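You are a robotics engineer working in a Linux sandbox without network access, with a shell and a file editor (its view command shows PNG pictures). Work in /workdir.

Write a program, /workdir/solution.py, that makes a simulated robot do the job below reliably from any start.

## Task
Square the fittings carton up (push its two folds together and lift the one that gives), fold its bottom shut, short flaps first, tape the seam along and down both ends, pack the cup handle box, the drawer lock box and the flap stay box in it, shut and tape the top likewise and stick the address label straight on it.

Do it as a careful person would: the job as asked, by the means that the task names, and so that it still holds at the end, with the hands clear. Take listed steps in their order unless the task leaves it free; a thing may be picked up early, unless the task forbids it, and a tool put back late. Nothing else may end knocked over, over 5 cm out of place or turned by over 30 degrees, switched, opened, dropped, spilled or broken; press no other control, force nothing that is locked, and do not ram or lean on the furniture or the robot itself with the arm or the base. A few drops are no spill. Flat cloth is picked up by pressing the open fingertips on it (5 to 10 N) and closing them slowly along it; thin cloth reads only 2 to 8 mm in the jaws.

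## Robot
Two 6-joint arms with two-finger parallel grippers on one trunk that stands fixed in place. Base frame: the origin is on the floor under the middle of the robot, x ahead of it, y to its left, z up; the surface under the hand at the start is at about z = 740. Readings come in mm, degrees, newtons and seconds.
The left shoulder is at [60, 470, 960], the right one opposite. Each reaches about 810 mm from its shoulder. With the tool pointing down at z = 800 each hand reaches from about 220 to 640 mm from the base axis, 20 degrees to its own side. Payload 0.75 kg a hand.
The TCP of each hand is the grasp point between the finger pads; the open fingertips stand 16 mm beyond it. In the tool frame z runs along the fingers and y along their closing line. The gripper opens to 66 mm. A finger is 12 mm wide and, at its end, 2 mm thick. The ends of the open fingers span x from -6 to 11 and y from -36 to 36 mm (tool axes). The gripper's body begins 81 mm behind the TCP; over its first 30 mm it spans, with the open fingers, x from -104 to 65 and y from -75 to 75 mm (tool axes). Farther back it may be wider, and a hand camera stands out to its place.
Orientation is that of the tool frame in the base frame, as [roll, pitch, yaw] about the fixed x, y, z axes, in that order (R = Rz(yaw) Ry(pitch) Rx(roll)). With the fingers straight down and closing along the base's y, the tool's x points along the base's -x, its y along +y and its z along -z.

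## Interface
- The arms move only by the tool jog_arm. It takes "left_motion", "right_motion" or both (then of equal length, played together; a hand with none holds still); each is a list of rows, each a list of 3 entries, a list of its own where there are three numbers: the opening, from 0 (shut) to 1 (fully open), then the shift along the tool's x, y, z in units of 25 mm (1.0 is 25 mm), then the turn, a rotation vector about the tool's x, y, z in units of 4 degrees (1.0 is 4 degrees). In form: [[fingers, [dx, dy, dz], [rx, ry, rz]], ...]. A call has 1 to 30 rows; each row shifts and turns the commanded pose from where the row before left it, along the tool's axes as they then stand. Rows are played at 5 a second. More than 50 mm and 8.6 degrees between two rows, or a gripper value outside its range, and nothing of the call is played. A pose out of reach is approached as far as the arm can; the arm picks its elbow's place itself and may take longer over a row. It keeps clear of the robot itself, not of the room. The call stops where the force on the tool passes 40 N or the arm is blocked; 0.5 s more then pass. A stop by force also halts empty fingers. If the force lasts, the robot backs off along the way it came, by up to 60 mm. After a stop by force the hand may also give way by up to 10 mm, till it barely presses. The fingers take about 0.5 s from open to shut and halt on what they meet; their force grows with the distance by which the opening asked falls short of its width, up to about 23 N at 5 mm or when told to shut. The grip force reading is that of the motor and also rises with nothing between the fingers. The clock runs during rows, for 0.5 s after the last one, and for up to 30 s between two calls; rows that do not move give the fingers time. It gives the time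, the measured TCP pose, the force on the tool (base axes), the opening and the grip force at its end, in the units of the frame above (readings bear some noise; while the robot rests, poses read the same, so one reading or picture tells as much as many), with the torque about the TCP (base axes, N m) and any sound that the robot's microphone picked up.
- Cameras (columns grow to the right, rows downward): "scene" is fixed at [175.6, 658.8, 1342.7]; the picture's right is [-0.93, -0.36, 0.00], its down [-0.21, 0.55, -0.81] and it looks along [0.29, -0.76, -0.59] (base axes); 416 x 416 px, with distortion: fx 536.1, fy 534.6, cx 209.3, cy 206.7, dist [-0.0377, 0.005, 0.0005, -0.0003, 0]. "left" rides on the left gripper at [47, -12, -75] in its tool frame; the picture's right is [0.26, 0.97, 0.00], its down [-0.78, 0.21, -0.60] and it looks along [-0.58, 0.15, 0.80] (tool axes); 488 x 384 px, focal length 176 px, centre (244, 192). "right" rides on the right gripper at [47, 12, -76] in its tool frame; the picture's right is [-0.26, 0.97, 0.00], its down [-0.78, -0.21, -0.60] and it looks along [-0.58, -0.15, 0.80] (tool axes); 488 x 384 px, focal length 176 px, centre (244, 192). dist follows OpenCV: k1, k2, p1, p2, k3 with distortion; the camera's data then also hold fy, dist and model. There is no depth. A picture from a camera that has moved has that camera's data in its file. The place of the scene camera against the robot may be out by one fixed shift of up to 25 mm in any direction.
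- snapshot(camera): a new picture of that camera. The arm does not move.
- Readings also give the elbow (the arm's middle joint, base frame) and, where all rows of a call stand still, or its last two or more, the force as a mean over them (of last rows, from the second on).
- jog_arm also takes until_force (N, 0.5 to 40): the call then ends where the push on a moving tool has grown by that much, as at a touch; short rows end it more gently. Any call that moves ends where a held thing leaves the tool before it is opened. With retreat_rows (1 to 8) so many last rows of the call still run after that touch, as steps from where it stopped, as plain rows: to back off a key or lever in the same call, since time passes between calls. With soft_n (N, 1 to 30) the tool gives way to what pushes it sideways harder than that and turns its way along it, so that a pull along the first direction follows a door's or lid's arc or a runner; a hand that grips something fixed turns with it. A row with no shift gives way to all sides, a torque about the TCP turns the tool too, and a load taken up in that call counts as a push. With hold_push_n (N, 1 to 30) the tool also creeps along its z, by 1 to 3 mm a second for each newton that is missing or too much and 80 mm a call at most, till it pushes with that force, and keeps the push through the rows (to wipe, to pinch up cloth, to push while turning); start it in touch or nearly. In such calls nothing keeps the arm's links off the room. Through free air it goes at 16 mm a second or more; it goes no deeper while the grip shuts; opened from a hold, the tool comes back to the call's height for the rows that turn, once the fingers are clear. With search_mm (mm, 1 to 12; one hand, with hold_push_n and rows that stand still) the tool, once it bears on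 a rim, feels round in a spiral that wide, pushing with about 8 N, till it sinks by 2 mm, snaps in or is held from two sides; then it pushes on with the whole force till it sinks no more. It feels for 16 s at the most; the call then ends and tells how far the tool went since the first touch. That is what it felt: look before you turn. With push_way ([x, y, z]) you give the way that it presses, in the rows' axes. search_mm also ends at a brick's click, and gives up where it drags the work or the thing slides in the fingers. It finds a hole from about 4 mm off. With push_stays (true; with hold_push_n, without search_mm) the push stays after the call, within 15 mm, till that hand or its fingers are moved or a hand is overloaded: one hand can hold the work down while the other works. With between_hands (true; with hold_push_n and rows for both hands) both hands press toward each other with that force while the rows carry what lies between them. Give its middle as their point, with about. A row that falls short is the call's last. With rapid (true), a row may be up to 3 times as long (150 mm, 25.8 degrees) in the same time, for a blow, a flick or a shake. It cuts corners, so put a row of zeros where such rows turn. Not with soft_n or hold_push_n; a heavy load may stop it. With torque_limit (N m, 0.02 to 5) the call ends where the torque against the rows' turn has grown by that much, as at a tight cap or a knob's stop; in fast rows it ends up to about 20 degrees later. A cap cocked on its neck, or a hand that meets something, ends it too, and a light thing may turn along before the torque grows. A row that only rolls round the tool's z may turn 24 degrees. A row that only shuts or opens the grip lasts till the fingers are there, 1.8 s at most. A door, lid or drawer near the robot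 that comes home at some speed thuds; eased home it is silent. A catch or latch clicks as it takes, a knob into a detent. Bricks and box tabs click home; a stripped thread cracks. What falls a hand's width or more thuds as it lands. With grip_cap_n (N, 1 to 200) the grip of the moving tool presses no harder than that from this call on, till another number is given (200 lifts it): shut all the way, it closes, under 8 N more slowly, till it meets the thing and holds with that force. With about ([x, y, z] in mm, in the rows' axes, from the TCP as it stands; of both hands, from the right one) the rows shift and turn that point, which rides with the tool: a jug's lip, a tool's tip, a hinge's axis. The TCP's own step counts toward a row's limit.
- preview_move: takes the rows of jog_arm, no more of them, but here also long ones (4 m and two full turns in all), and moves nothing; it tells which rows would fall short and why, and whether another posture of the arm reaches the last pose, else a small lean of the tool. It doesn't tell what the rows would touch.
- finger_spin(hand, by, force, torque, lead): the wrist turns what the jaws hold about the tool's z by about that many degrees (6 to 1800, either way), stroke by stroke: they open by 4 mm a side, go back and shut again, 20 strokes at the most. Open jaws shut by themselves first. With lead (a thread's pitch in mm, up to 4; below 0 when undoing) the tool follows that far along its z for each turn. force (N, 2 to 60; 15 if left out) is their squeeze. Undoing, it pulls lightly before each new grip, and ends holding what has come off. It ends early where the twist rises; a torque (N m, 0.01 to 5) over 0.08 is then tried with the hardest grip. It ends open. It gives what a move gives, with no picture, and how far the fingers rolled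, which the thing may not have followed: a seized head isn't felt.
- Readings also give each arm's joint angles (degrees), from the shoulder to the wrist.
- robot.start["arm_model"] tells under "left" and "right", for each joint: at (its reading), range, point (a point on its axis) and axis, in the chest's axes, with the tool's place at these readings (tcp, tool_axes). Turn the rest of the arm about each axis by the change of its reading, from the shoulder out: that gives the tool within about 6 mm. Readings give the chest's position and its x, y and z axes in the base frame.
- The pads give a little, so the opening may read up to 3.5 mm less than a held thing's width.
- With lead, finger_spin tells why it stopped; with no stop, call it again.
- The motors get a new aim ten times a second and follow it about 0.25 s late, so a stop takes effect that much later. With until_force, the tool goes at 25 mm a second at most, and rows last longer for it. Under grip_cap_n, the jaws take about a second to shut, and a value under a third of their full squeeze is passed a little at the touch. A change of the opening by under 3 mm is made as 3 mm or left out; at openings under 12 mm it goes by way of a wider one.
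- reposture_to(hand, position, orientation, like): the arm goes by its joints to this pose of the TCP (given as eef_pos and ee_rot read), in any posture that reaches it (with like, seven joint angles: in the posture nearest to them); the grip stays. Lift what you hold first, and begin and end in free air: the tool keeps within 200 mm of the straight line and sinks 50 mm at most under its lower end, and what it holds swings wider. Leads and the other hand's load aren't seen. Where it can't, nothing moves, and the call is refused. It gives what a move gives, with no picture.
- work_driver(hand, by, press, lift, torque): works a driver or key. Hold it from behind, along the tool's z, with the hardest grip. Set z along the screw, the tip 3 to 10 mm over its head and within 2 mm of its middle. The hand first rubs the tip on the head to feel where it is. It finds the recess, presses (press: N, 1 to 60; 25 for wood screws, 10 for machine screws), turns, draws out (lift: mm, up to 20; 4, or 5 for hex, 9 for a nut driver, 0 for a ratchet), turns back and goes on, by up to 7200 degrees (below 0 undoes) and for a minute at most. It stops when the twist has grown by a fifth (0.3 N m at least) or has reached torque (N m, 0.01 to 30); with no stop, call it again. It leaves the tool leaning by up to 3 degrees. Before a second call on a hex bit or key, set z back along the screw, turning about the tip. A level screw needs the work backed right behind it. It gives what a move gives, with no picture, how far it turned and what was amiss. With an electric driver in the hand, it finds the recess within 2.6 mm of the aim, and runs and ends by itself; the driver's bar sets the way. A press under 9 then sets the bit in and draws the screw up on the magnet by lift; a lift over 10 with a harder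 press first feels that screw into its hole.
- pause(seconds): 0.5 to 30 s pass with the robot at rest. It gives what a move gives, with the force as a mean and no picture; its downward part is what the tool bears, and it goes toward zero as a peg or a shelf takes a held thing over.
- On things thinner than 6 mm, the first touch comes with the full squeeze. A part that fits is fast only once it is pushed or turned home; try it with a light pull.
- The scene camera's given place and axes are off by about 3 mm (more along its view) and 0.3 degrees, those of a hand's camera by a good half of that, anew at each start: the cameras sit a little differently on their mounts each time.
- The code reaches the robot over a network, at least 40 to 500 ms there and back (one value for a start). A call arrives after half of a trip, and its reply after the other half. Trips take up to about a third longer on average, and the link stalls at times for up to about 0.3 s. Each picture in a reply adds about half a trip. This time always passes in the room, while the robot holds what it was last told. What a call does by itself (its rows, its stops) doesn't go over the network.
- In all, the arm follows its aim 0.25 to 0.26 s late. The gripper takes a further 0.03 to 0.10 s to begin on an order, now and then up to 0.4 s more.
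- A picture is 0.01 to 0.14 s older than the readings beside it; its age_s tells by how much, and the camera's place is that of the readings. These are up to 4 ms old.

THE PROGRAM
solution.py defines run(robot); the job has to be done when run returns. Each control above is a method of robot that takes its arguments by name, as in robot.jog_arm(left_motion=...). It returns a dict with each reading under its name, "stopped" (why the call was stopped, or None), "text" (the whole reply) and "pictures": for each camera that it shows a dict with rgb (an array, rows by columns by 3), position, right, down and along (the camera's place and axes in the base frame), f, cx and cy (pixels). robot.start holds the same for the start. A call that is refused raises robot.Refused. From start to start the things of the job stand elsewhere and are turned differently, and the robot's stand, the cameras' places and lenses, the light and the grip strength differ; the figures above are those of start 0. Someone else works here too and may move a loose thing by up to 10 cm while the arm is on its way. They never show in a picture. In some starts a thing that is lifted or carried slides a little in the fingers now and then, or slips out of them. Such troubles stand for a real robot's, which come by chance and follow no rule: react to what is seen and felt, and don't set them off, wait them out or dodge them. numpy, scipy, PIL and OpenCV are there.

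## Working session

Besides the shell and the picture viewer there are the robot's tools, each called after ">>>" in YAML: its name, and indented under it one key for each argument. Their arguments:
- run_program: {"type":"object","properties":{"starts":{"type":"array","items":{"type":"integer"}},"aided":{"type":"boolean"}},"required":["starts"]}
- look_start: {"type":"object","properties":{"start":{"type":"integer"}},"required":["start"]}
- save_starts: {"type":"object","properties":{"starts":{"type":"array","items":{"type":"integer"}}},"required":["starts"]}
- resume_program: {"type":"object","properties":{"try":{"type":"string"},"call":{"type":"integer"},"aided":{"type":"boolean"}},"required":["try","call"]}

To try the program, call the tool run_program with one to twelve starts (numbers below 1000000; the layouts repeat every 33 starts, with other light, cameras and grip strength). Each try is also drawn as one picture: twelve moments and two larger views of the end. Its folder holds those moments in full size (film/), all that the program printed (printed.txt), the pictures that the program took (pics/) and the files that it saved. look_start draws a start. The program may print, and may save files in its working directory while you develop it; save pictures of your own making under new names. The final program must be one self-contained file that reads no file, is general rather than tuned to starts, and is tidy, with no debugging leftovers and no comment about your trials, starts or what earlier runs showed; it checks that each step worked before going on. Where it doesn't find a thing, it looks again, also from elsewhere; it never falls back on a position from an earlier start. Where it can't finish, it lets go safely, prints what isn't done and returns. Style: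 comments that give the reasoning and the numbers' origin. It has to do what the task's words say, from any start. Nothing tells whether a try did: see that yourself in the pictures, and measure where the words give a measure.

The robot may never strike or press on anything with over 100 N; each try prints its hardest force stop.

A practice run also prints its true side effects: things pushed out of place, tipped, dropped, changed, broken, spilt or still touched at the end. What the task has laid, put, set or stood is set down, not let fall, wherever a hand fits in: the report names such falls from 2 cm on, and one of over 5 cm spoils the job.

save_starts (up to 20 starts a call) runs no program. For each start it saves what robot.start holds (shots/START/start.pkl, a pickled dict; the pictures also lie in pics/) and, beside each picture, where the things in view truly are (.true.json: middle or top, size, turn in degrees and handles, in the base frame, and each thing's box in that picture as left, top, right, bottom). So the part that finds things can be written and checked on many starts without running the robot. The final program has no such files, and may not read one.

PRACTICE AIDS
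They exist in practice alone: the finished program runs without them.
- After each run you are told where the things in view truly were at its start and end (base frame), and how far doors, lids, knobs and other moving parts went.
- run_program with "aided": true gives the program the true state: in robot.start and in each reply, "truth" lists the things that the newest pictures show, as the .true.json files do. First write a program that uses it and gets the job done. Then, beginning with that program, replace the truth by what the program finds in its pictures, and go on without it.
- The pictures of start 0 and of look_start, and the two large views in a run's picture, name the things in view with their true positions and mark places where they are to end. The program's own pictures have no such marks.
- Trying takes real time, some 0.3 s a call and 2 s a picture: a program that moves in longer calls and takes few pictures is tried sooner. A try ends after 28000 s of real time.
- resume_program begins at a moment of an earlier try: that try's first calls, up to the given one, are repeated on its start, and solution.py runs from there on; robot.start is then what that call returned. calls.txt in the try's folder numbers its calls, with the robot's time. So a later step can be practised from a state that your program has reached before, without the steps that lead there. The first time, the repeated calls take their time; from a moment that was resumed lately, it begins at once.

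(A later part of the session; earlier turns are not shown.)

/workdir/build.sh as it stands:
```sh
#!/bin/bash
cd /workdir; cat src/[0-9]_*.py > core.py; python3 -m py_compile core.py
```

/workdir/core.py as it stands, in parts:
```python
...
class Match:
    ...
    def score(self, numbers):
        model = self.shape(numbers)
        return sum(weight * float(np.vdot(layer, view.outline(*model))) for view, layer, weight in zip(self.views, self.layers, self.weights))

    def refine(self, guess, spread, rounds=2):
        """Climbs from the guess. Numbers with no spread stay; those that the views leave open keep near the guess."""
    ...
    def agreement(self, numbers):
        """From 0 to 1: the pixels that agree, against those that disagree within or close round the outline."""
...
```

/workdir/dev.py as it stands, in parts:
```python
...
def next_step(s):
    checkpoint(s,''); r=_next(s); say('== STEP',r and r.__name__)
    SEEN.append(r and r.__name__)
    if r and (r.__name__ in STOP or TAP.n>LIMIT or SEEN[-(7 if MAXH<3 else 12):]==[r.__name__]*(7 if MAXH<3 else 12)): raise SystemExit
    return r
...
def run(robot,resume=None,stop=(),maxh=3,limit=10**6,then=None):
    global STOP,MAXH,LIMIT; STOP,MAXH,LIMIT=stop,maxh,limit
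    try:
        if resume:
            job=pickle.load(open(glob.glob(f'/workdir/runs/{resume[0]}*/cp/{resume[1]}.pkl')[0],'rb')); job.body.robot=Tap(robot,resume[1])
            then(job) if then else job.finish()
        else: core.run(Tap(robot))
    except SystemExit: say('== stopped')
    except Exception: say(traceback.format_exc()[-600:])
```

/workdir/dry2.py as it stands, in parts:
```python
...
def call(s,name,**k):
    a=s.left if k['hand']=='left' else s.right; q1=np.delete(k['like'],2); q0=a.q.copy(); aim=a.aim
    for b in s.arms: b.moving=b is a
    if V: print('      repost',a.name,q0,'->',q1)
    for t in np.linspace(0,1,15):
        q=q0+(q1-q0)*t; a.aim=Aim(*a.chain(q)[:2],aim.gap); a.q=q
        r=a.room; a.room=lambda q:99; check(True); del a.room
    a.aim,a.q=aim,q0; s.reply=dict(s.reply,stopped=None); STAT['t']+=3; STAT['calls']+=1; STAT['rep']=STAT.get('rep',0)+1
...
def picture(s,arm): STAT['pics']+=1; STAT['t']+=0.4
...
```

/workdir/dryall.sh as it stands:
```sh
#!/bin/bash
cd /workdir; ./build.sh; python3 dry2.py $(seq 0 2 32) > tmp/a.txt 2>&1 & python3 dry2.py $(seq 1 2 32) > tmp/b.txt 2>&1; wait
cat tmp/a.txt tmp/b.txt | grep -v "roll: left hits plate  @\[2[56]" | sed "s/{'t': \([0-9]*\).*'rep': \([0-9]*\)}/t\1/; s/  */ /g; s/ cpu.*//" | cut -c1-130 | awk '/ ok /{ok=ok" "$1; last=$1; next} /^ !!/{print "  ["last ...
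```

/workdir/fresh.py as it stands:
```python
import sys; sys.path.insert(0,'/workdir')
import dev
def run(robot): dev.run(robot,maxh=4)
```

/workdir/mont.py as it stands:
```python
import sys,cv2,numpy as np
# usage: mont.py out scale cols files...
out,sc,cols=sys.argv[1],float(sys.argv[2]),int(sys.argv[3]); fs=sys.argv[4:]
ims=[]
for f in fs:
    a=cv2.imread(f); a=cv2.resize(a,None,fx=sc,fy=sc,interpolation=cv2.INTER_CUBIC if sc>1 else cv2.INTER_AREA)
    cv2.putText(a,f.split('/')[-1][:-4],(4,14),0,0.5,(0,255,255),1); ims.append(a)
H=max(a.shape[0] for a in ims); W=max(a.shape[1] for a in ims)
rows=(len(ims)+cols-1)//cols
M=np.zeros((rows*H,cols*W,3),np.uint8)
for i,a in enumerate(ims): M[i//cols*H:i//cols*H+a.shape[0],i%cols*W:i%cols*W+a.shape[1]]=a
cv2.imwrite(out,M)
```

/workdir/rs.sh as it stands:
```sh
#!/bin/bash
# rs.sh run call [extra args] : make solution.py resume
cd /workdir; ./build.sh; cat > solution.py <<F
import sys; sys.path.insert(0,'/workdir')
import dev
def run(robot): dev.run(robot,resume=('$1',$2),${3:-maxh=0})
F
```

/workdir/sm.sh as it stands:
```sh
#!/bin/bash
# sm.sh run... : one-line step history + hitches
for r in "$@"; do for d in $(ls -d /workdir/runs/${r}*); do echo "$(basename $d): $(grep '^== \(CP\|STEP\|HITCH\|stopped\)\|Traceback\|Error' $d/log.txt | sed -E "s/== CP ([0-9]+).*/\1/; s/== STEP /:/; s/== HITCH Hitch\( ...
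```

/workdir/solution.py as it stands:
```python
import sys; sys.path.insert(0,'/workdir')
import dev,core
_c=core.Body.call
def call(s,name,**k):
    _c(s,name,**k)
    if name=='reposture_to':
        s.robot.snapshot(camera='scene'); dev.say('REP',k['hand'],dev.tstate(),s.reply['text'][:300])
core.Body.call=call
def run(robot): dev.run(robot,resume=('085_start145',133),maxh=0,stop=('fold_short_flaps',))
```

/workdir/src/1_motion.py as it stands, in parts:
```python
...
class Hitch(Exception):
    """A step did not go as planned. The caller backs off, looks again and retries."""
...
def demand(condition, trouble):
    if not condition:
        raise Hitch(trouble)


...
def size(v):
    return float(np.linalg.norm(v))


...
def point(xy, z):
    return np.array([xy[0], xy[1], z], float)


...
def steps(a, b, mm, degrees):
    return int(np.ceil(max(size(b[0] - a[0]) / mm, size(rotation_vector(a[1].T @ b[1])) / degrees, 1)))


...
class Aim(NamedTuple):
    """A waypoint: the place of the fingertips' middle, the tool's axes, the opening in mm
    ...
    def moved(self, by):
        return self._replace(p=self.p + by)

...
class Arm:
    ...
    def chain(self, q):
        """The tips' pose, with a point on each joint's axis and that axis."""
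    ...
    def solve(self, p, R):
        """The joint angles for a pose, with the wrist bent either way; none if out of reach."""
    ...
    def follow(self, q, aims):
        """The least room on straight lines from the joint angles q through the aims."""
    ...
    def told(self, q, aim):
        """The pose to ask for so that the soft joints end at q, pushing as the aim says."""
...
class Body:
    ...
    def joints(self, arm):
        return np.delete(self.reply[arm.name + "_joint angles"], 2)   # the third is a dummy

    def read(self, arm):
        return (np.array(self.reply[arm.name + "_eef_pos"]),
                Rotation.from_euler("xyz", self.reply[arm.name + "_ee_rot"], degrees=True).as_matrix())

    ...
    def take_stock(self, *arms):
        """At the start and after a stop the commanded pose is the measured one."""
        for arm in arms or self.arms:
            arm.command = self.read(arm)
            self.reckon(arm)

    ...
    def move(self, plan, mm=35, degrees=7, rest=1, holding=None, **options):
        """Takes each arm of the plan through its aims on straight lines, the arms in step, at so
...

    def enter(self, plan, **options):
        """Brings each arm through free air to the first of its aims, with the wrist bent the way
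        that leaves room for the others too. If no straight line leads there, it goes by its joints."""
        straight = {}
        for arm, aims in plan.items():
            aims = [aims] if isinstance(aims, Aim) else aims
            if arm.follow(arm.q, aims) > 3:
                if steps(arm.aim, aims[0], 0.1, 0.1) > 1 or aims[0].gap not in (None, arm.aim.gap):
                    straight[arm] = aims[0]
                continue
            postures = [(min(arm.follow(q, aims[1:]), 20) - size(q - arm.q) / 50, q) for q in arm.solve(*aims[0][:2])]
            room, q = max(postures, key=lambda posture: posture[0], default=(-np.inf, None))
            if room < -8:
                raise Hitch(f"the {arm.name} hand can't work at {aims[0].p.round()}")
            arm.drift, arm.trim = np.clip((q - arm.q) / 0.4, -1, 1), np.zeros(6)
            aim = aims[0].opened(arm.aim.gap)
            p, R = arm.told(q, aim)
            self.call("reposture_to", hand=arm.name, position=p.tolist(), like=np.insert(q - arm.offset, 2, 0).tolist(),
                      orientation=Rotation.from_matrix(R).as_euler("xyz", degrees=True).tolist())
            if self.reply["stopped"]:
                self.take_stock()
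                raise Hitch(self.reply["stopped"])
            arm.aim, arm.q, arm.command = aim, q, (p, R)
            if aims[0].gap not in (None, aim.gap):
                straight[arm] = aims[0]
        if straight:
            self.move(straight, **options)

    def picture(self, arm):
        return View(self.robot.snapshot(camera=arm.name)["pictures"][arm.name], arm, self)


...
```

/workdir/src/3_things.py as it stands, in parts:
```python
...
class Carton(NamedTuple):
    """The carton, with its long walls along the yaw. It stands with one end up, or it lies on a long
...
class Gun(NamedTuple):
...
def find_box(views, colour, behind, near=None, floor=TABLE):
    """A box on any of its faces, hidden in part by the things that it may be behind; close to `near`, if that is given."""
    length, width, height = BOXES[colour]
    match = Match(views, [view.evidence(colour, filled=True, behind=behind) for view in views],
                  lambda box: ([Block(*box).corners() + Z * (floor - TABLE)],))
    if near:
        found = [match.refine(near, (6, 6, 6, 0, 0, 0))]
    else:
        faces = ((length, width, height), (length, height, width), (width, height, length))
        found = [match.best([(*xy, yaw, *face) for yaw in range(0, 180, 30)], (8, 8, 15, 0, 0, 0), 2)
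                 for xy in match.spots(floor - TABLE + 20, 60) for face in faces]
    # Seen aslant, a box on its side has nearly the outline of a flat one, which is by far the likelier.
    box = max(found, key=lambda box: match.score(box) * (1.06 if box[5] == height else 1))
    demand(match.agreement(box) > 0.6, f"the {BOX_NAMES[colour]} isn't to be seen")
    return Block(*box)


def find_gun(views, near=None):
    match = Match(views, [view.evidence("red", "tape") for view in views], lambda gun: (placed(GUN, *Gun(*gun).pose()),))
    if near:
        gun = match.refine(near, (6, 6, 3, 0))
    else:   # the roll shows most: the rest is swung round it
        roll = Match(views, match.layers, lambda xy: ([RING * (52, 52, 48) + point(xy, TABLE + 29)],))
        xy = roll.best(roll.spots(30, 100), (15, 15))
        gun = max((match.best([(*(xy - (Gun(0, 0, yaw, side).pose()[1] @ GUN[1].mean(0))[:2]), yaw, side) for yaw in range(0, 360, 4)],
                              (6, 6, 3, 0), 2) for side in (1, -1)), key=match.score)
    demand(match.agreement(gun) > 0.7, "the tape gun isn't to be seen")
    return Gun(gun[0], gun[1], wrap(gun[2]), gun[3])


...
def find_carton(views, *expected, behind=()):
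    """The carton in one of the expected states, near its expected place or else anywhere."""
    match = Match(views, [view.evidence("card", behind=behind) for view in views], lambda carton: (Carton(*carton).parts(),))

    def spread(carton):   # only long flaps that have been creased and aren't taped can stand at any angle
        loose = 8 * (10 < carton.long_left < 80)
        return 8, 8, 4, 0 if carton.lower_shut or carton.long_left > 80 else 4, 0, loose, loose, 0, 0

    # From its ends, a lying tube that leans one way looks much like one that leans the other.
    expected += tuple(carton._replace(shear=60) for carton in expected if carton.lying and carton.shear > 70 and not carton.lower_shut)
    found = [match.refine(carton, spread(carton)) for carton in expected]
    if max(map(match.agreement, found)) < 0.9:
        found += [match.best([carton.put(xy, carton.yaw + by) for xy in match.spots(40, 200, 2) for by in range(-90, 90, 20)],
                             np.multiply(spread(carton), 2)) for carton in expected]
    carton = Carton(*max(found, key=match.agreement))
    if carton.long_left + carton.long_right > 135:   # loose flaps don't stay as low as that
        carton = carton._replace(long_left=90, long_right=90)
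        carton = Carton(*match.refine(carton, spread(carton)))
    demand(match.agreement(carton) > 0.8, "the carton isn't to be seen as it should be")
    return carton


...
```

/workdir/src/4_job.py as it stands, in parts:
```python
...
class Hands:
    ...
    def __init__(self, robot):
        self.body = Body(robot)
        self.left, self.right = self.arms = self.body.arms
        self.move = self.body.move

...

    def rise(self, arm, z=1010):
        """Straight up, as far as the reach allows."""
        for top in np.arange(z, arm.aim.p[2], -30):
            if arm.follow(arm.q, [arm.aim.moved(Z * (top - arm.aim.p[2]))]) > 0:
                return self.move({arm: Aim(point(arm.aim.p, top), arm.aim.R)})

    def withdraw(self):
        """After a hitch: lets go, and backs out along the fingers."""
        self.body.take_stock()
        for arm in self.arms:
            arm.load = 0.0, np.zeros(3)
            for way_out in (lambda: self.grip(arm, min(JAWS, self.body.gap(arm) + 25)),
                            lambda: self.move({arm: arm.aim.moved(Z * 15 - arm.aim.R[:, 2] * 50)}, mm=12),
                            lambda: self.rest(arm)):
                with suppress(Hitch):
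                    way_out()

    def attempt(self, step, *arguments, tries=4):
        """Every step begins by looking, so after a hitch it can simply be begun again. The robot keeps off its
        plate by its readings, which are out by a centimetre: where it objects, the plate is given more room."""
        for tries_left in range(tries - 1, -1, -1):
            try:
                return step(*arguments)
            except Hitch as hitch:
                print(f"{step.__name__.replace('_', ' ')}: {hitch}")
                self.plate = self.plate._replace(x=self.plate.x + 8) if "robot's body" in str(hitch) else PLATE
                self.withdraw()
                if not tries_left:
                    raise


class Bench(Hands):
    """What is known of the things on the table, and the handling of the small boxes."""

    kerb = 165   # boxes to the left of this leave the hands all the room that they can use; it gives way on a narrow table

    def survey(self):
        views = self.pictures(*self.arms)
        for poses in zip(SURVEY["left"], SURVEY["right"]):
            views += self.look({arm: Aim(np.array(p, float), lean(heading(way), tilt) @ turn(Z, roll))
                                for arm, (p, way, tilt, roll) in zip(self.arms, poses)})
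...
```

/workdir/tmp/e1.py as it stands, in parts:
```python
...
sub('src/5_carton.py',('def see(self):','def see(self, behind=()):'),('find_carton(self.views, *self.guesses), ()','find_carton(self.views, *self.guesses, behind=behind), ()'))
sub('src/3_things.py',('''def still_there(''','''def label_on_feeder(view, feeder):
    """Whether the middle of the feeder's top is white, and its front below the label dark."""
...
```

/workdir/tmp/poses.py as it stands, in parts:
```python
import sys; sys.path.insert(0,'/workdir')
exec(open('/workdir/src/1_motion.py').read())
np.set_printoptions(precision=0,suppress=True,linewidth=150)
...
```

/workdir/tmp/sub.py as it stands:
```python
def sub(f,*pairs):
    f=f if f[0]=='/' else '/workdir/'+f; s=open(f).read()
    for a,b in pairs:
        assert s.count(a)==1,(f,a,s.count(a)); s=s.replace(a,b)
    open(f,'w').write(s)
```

```bash
cd /workdir; grep -A1 REP runs/086_start145/log.txt | cut -c1-330; ls runs/086_start145/my; python3 mont.py tmp/a.png 1 3 runs/086_start145/my/*scene.png runs/086_start145/film/$(ls runs/086_start145/film | tail -1)
```

```text
REP left backW=98 frontB=1 leftW=82 clock: 246.3
left_eef_pos: [378.2, -44.2, 909.8]
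--
REP right in[ 301 -191  820] -117 backW=102 frontB=1 leftW=78 clock: 251.4
left_eef_pos: [377.7, -44.0, 908.5]
135_left.png
136_right.png
138_scene.png
140_scene.png
142_left.png
143_right.png
ov_136_find_carton.jpg
ov_143_still_there.jpg
```

View /workdir/tmp/a.png

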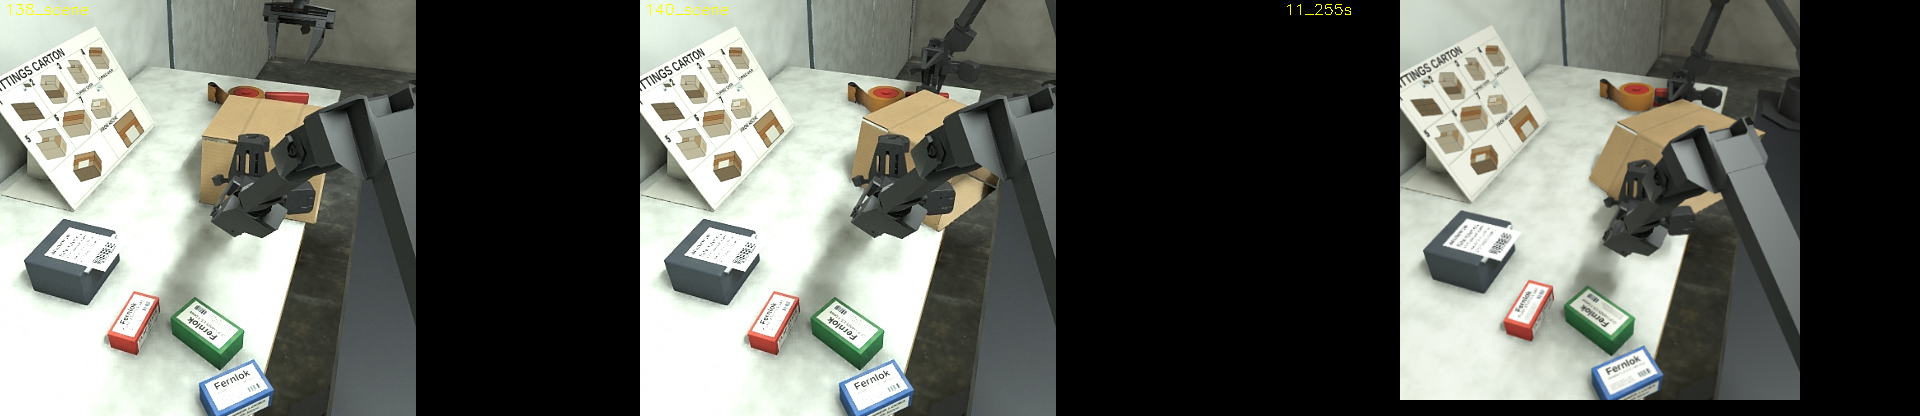

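```bash
cd /workdir; sed 's/  */ /g; s/\[ /[/g; s/\. / /g; s/\.\]/]/g; s/ o66//g' runs/085_start149/log.txt | awk '/CP 192/{h=1} h&&/find_carton|tape_seen|CP|STEP/' | head -14 | cut -c1-150; python3 mont.py tmp/a.png 0.7 2 runs/085_start149/my/ov_24[3-6]_find_carton.jpg runs/085_start149/my/ov_29[3-6]_find_carton.jpg; grep -B3 -A12 "HITCH" runs/085_start147/log.txt | grep "find_gun\|HITCH\|STOP" | sed 's/  */ /g' | cut -c1-130; grep "find_gun" runs/085_start147/log.txt | sed 's/  */ /g' | tail -11 | head -7; head -22 runs/085_start148/log.txt | grep find_ | sed 's/  */ /g'
```

```text
== CP 192 t379
 find_carton [351.2 -133.9 139.8 92.2 88 44.9 47.7 0 0 ] agree 0.98 in[353 -138 911] -41 backB=50 backW=91 frontB=48 frontT=2 leftB=94 leftT=1 leftW=8
== STEP tape
== CP 242 t510
 find_carton [354.5 -135.7 139.3 90.4 88 84.8 36.3 0 0 ] agree 0.97 in[355 -137 911] -41 backB=90 backW=91 frontB=90 frontT=1 leftB=94 leftT=1 leftW=8
 tape_seen [1 1 0] agree 0.97 true [399.0, -652.0, 769.0] 15.0 0
== STEP tape
== CP 292 t644
 find_carton [355.6 -140.1 139.1 90.4 88 84.8 36.3 0 0 ] agree 0.97 in[355 -141 911] -41 backB=90 backW=91 frontB=90 frontT=2 leftB=94 leftT=1 leftW=8
 tape_seen [1 1 1] agree 0.97 true [403.0, -655.0, 769.0] 15.0 0
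== STEP roll
== CP 304 t673
 find_carton [371.2 -182.7 108 90.4 88 84.8 36.3 0 0 ] agree 0.97 in[371 -184 911] -72 backB=90 backW=91 frontB=90 leftB=93 leftT=1 leftW=89 rightB=93
== STEP roll
== HITCH Hitch('the cup handle box has been moved')
 STOP stopped in row 19 (right hand): the held thing left the tool; the commanded pose is now the measured one
== HITCH Hitch('the thing has left the fingers')
 find_gun FAILED the tape gun isn't to be seen [np.float64(0.49724014098556896)]
== HITCH Hitch("the tape gun isn't to be seen")
 find_gun [ 337.8 -685.1 19.9 1. ] agree 0.98 true [334.0, -682.0, 769.0] 21.0 0
 find_gun [ 405. -653.4 15.5 1. ] agree 0.94 true [407.0, -647.0, 769.0] 15.0 0
 find_gun [ 394.1 -635.5 0.3 1. ] agree 0.71 true [430.0, -694.0, 769.0] 32.0 0
 find_gun FAILED the tape gun isn't to be seen [np.float64(0.49724014098556896)]
 find_gun FAILED the tape gun isn't to be seen [np.float64(0.6839378238341969)]
 find_gun [ 427.8 -700.8 30.4 1. ] agree 0.94 true [430.0, -694.0, 769.0] 32.0 0
 find_gun [ 433.3 -696.1 30.9 1. ] agree 0.96 true [430.0, -694.0, 769.0] 32.0 0
 find_table [215. 365.] 
 find_feeder [625.9 85.3 12.5 118. 120. 75. ] agree 0.82 true [624.0, 91.0, 777.0] -76.0 0
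 find_box FAILED the flap stay box isn't to be seen [np.float64(0.5938433950986253)]
```

View /workdir/tmp/a.png

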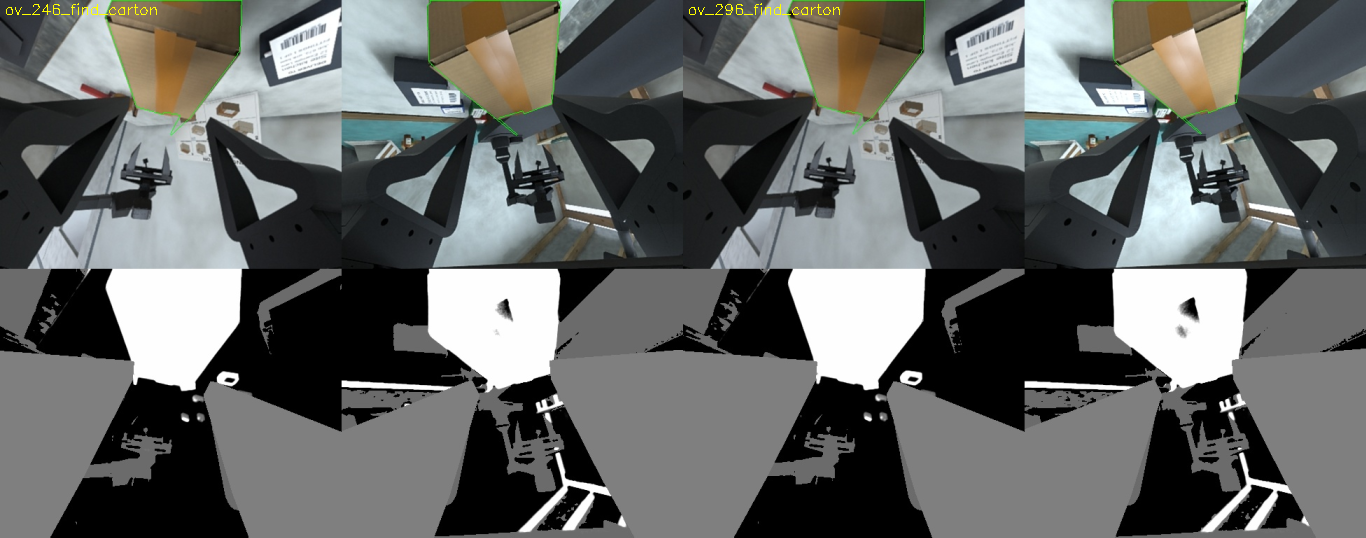

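```bash
cd /workdir; cat > tmp/ed1.py <<'E'
import sys; sys.path.insert(0,'/workdir/tmp')
from sub import sub
s=open('/workdir/src/1_motion.py').read()
a=s.index("    def enter(self, plan"); b=s.index("    def picture(self, arm)")
s=s[:a]+'''    def rise(self, arm, z=1010):
        """Straight up, as far as the reach allows."""
        for top in np.arange(z, arm.aim.p[2], -30):
            if arm.follow(arm.q, [arm.aim.moved(Z * (top - arm.aim.p[2]))]) > 0:
                return self.move({arm: Aim(point(arm.aim.p, top), arm.aim.R)})

    def enter(self, plan, **options):
        """Brings each arm through free air to the first of its aims, with the wrist bent the way
        that leaves room for the others too. If no straight line leads there, it goes by its joints."""
        plan = {arm: [aims] if isinstance(aims, Aim) else aims for arm, aims in plan.items()}
        for arm, aims in plan.items():
            if arm.follow(arm.q, aims) <= 3:
                self.change_posture(arm, aims)
        straight = {arm: aims[0] for arm, aims in plan.items()
                    if steps(arm.aim, aims[0], 0.1, 0.1) > 1 or aims[0].gap not in (None, arm.aim.gap)}
        if straight:
            self.move(straight, **options)

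    def change_posture(self, arm, aims):
        """By the joints to well above the first aim. Where the even path of the joints strays 200 mm from the
        straight line or sinks by 50, the robot takes another that can't be foreseen: so it goes in stages that don't."""
        def even(q):
            path = np.array([arm.chain(q)[0] for q in np.linspace(arm.q, q, 9)])
            line = np.linspace(path[0], path[-1], 9)
            return abs(q[4]) > 12 and max(map(size, path - line)) < 140 and path[:, 2].min() > line[:, 2].min() - 30

        postures = [(2 * min(arm.follow(q, aims), 10) + up / 20 - size(q - arm.q) / 50, q)
                    for up in (0, 40, 80, 120) if aims[0].p[2] + up < 1100 or not up for q in arm.solve(aims[0].p + Z * up, aims[0].R)]
        merit, goal = max(postures, key=lambda posture: posture[0], default=(-np.inf, None))
        demand(merit > -16, f"the {arm.name} hand can't work at {aims[0].p.round()}")
        self.rise(arm, 1040)
        while size(goal - arm.q) > 0.01:
            q = next(filter(even, np.linspace(goal, arm.q, 8, endpoint=False)), goal)
            arm.drift, arm.trim = np.clip((q - arm.q) / 0.4, -1, 1), np.zeros(6)
            aim = Aim(*arm.chain(q)[:2], arm.aim.gap)
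            p, R = arm.told(q, aim)
            self.call("reposture_to", hand=arm.name, position=p.tolist(), like=np.insert(q - arm.offset, 2, 0).tolist(),
                      orientation=Rotation.from_matrix(R).as_euler("xyz", degrees=True).tolist())
            if self.reply["stopped"]:
                self.take_stock()
                raise Hitch(self.reply["stopped"])
            arm.aim, arm.q, arm.command = aim, q, (p, R)

'''+s[b:]
open('/workdir/src/1_motion.py','w').write(s)
s=open('/workdir/src/4_job.py').read()
a=s.index("    def rise(self, arm"); b=s.index("    def withdraw(self)")
s=s[:a]+s[b:]
s=s.replace("self.move = self.body.move","self.move, self.rise = self.body.move, self.body.rise")
open('/workdir/src/4_job.py','w').write(s)
sub('src/3_things.py',
('''    carton = Carton(*max(found, key=match.agreement))
    if carton.long_left + carton.long_right > 135:   # loose flaps don't stay as low as that
        carton = carton._replace(long_left=90, long_right=90)
        carton = Carton(*match.refine(carton, spread(carton)))
''','''    carton = Carton(*max(found, key=match.score))
    # Loose flaps don't stay as low as 65 degrees, and one that seems to stand edge on to both cameras isn't there.
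    shut = carton._replace(long_left=90, long_right=90)
    if max(carton.long_left, carton.long_right) > 65 and match.score(shut) > match.score(carton) - 500:
        carton = Carton(*match.refine(shut, spread(shut)))
'''),
('''    demand(match.agreement(box) > 0.6,''','''    demand(match.agreement(box) > 0.5,'''),
('''    if near:
        gun = match.refine(near, (6, 6, 3, 0))
    else:   # the roll''','''    gun = match.refine(near, (6, 6, 3, 0)) if near else None
    if not near or match.agreement(gun) < 0.88:   # the roll'''),
('''    demand(match.agreement(gun) > 0.7,''','''    demand(match.agreement(gun) > 0.8,'''))
E
python3 tmp/ed1.py; ./build.sh; grep -n "agree" runs/08[345]*/log.txt | grep "find_gun" | sed -E 's/.*agree ([0-9.]+).*/\1/' | sort | uniq -c | tr '\n' ' '; python3 dry2.py -v 13 | grep "repost\|!!\|ok\|FAIL" | cut -c1-120 | head -50
```

```text
      1 0.71       2 0.75       1 0.76       2 0.77       4 0.78       9 0.79       3 0.80       8 0.81       1 0.82       2 0.83       2 0.85       5 0.86      15 0.87       4 0.88       1 0.89       1 0.92      18 0.93      31 0.94      14 0.95       6 0.96       8 0.97       3 0.98       repost left [ 54.  25.  66.  26.  58. -44.] -> [ 46.  20. 102. -49. -41. -46.]
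      repost left [ 46.  20. 102. -49. -41. -46.] -> [ 45.  20. 107. -59. -56. -46.]
      repost right [  7. -13. 115.  41.  77. -92.] -> [ -6.  11. 126. -49. -31. -78.]
      repost right [ -6.  11. 126. -49. -31. -78.] -> [ -14.   26.  133. -103.  -95.  -70.]
      repost left [  40.    6.   82. -148.  -67.  124.] -> [  40.    7.   80. -107.  -28.  103.]
      repost left [  40.    7.   80. -107.  -28.  103.] -> [ 40.   7.  75. -17.  59.  57.]
      repost left [ 40.   7.  75. -17.  59.  57.] -> [41.  8. 73. 14. 88. 41.]
      repost right [  30.   -3.   93. -144.  -71.  114.] -> [  30.   -2.   91. -104.  -31.   93.]
      repost right [  30.   -2.   91. -104.  -31.   93.] -> [ 30.  -2.  86. -14.  58.  47.]
      repost right [ 30.  -2.  86. -14.  58.  47.] -> [31. -2. 85. 15. 88. 31.]
      repost right [-20.  22.  61.  -0.  98. -35.] -> [-27.   8.  94.  15.  63. 133.]
      repost right [-27.   7.  85.  14.  74. 136.] -> [  18.   33.   48.   39.  114. -105.]
      repost right [-20.  22.  61.  -0.  98. -35.] -> [-27.   8.  94.  15.  63. 133.]
      repost right [-27.   7.  85.  14.  74. 136.] -> [  18.   33.   46.   39.  116. -104.]
13 ok {'t': 992, 'calls': 362, 'pics': 122, 'rep': 14} cpu 10
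   !! prepare: right hits gun  @[ 415. -617.  748.]
```

```bash
cd /workdir; sed -i "s/job.body.robot=Tap(robot,resume\[1\])/job.body.robot=Tap(robot,resume[1]); job.rise=job.body.rise/" dev.py; ./dryall.sh | grep -v "right hits gun" | tail -20; ./rs.sh 085_start145 133 "maxh=1"
```

```text
  [10] !! take: left hits carton free @[515. 200. 801.]
  [24] !! square: left hits plate free @[ 244. -137. 858.]
  [5] !! pack: left room @0 q[ 65. 45. 26. -5. 106. 64.] [ 304. -20. 1010.]
park: the flap stay box is still in the way
19 FAILED t178
ok: 0 2 4 6 8 10 12 14 16 18 20 22 24 26 28 30 32 1 3 5 7 9 11 13 15 17 21 23 25 27 29 31
```

>>> resume_program:
  try: "085_start145"
  call: 133
  aided: true

```text
start 145: the program ran to its end; ended at 791 s after 283 calls; force stops 0; side effects: none; picture: runs/087_start145/film.png
truly, at the start (base frame, mm): fittings carton middle [480.0, -105.0, 742.0], turned -90.0 degrees; cup handle box middle [368.0, 249.0, 761.0], turned -23.0 degrees; fittings carton inside top [435.0, -105.0, 818.0], turned -90.0 degrees; drawer lock box middle [342.0, 81.0, 760.0], turned -48.0 degrees; flap stay box middle [510.0, 95.0, 757.0], turned 3.0 degrees; address label middle [605.0, 190.0, 815.0], turned -90.0 degrees; fittings carton left bottom flap middle [395.0, -70.0, 748.0], turned to 0.0 degrees (shut 90.0, open 0.0); fittings carton front bottom flap middle [391.0, -105.0, 742.0], turned to 0.0 degrees (shut 90.0, open 0.0); fittings carton left wall middle [480.0, -70.0, 748.0], turned to 2.0 degrees (shut 90.0, open 0.0); fittings carton back bottom flap middle [391.0, -255.0, 751.0], turned to 0.0 degrees (shut 90.0, open 0.0); fittings carton back wall middle [480.0, -255.0, 751.0], turned to 178.0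 degrees (shut 90.0, open 0.0); fittings carton left top flap middle [565.0, -70.0, 748.0], turned to 0.0 degrees (shut 90.0, open 0.0); fittings carton front top flap middle [569.0, -105.0, 742.0], turned to 0.0 degrees (shut 90.0, open 0.0); fittings carton back top flap middle [569.0, -255.0, 751.0], turned to 0.0 degrees (shut 90.0, open 0.0); label feeder middle [631.0, 190.0, 777.0], turned -90.0 degrees
truly, at the end (base frame, mm): fittings carton middle [436.0, 5.0, 792.0], turned -90.0 degrees; cup handle box middle [365.0, 1.0, 805.0], turned -1.0 degrees; fittings carton inside top [359.0, 5.0, 748.0], turned -90.0 degrees; flap stay box middle [383.0, 31.0, 764.0], turned -180.0 degrees; address label middle [605.0, 190.0, 815.0], turned -90.0 degrees; fittings carton right top flap middle [359.0, -109.0, 877.0], turned to -0.0 degrees (shut 90.0, open 0.0); fittings carton left top flap middle [359.0, 115.0, 877.0], turned to 0.0 degrees (shut 90.0, open 0.0); fittings carton back top flap middle [282.0, 1.0, 881.0], turned to 0.1 degrees (shut 90.0, open 0.0); fittings carton front top flap middle [435.0, 5.0, 881.0], turned to 0.5 degrees (shut 90.0, open 0.0); fittings carton right wall middle [359.0, -109.0, 792.0], turned to 88.6 degrees (shut 90.0, open 0.0); fittings carton left wall middle [359.0, 115.0, 792.0], turned to 88.6 degrees (shut 90.0, open 0.0); fittings carton back wall middle [282.0, 1.0, 792.0], turned to 91.4 degrees (shut 90.0, open 0.0); fittings carton right bottom flap middle [358.0, -71.0, 746.0], turned to 89.9 degrees (shut 90.0, open 0.0); fittings carton left bottom flap middle [360.0, 77.0, 746.0], turned to 89.9 degrees (shut 90.0, open 0.0); fittings carton back bottom flap middle [320.0, 1.0, 742.0], turned to 90.2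 degrees (shut 90.0, open 0.0); label feeder middle [631.0, 190.0, 777.0], turned -90.0 degrees
truly, parts that move: fittings carton left bottom flap turns from 90 (shut) to 0 (open) degrees: 0 at the start, 0 to 164.3 on the way, 89.9 at the end; fittings carton front bottom flap turns from 90 (shut) to 0 (open) degrees: 0 at the start, -0.4 to 90.5 on the way, 90.2 at the end; fittings carton left wall turns from 90 (shut) to 0 (open) degrees: 2 at the start, 2 to 89.7 on the way, 88.6 at the end; fittings carton back bottom flap turns from 90 (shut) to 0 (open) degrees: 0 at the start, 0 to 90.5 on the way, 90.2 at the end; fittings carton back wall turns from 90 (shut) to 0 (open) degrees: 178 at the start, 90.3 to 178 on the way, 91.4 at the end; fittings carton left top flap turns from 90 (shut) to 0 (open) degrees: 0 at the start, 0 to 0 on the way, 0 at the end; fittings carton front top flap turns from 90 (shut) to 0 (open) degrees: 0 at the start, 0 to 1.7 on the way, 0.5 at the end; fittings carton back top flap turns from 90 (shut) to 0 (open) degrees: 0 at the start, -0.4 to 1.9 on the way, 0.1 at the end
```

```bash
cd /workdir; ./sm.sh 087 | cut -c1-600; grep "find_box" runs/087_start145/log.txt | tail -4 | sed 's/  */ /g'
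```

```text
087_start145: 133:roll 151:short 170:long 182:long 199:tape 253:roll 266:roll 277:roll 289:roll 301:pack 313:pack 344:pack 350:pack 378:pack 384:pack 413:pack == stopped 
 find_box [384.7 -23.3 -0.6 85. 52. 40. ] agree 0.94 blue true [381.0, -22.0, 766.0] 180.0 6
 find_box FAILED the cup handle box isn't to be seen [np.float64(0.0)]
 find_box [372.8 246.1 156.5 100. 55. 42. ] agree 0.95 green true [368.0, 249.0, 761.0] -23.0 0
 find_box [372.1 246.3 156.9 100. 55. 42. ] agree 0.98 green true [368.0, 249.0, 761.0] -23.0 0
```

```bash
cd /workdir; sed -i 's/7 if MAXH<3 else 12/12/g' dev.py; cp fresh.py solution.py
```

```text
(no output)
```

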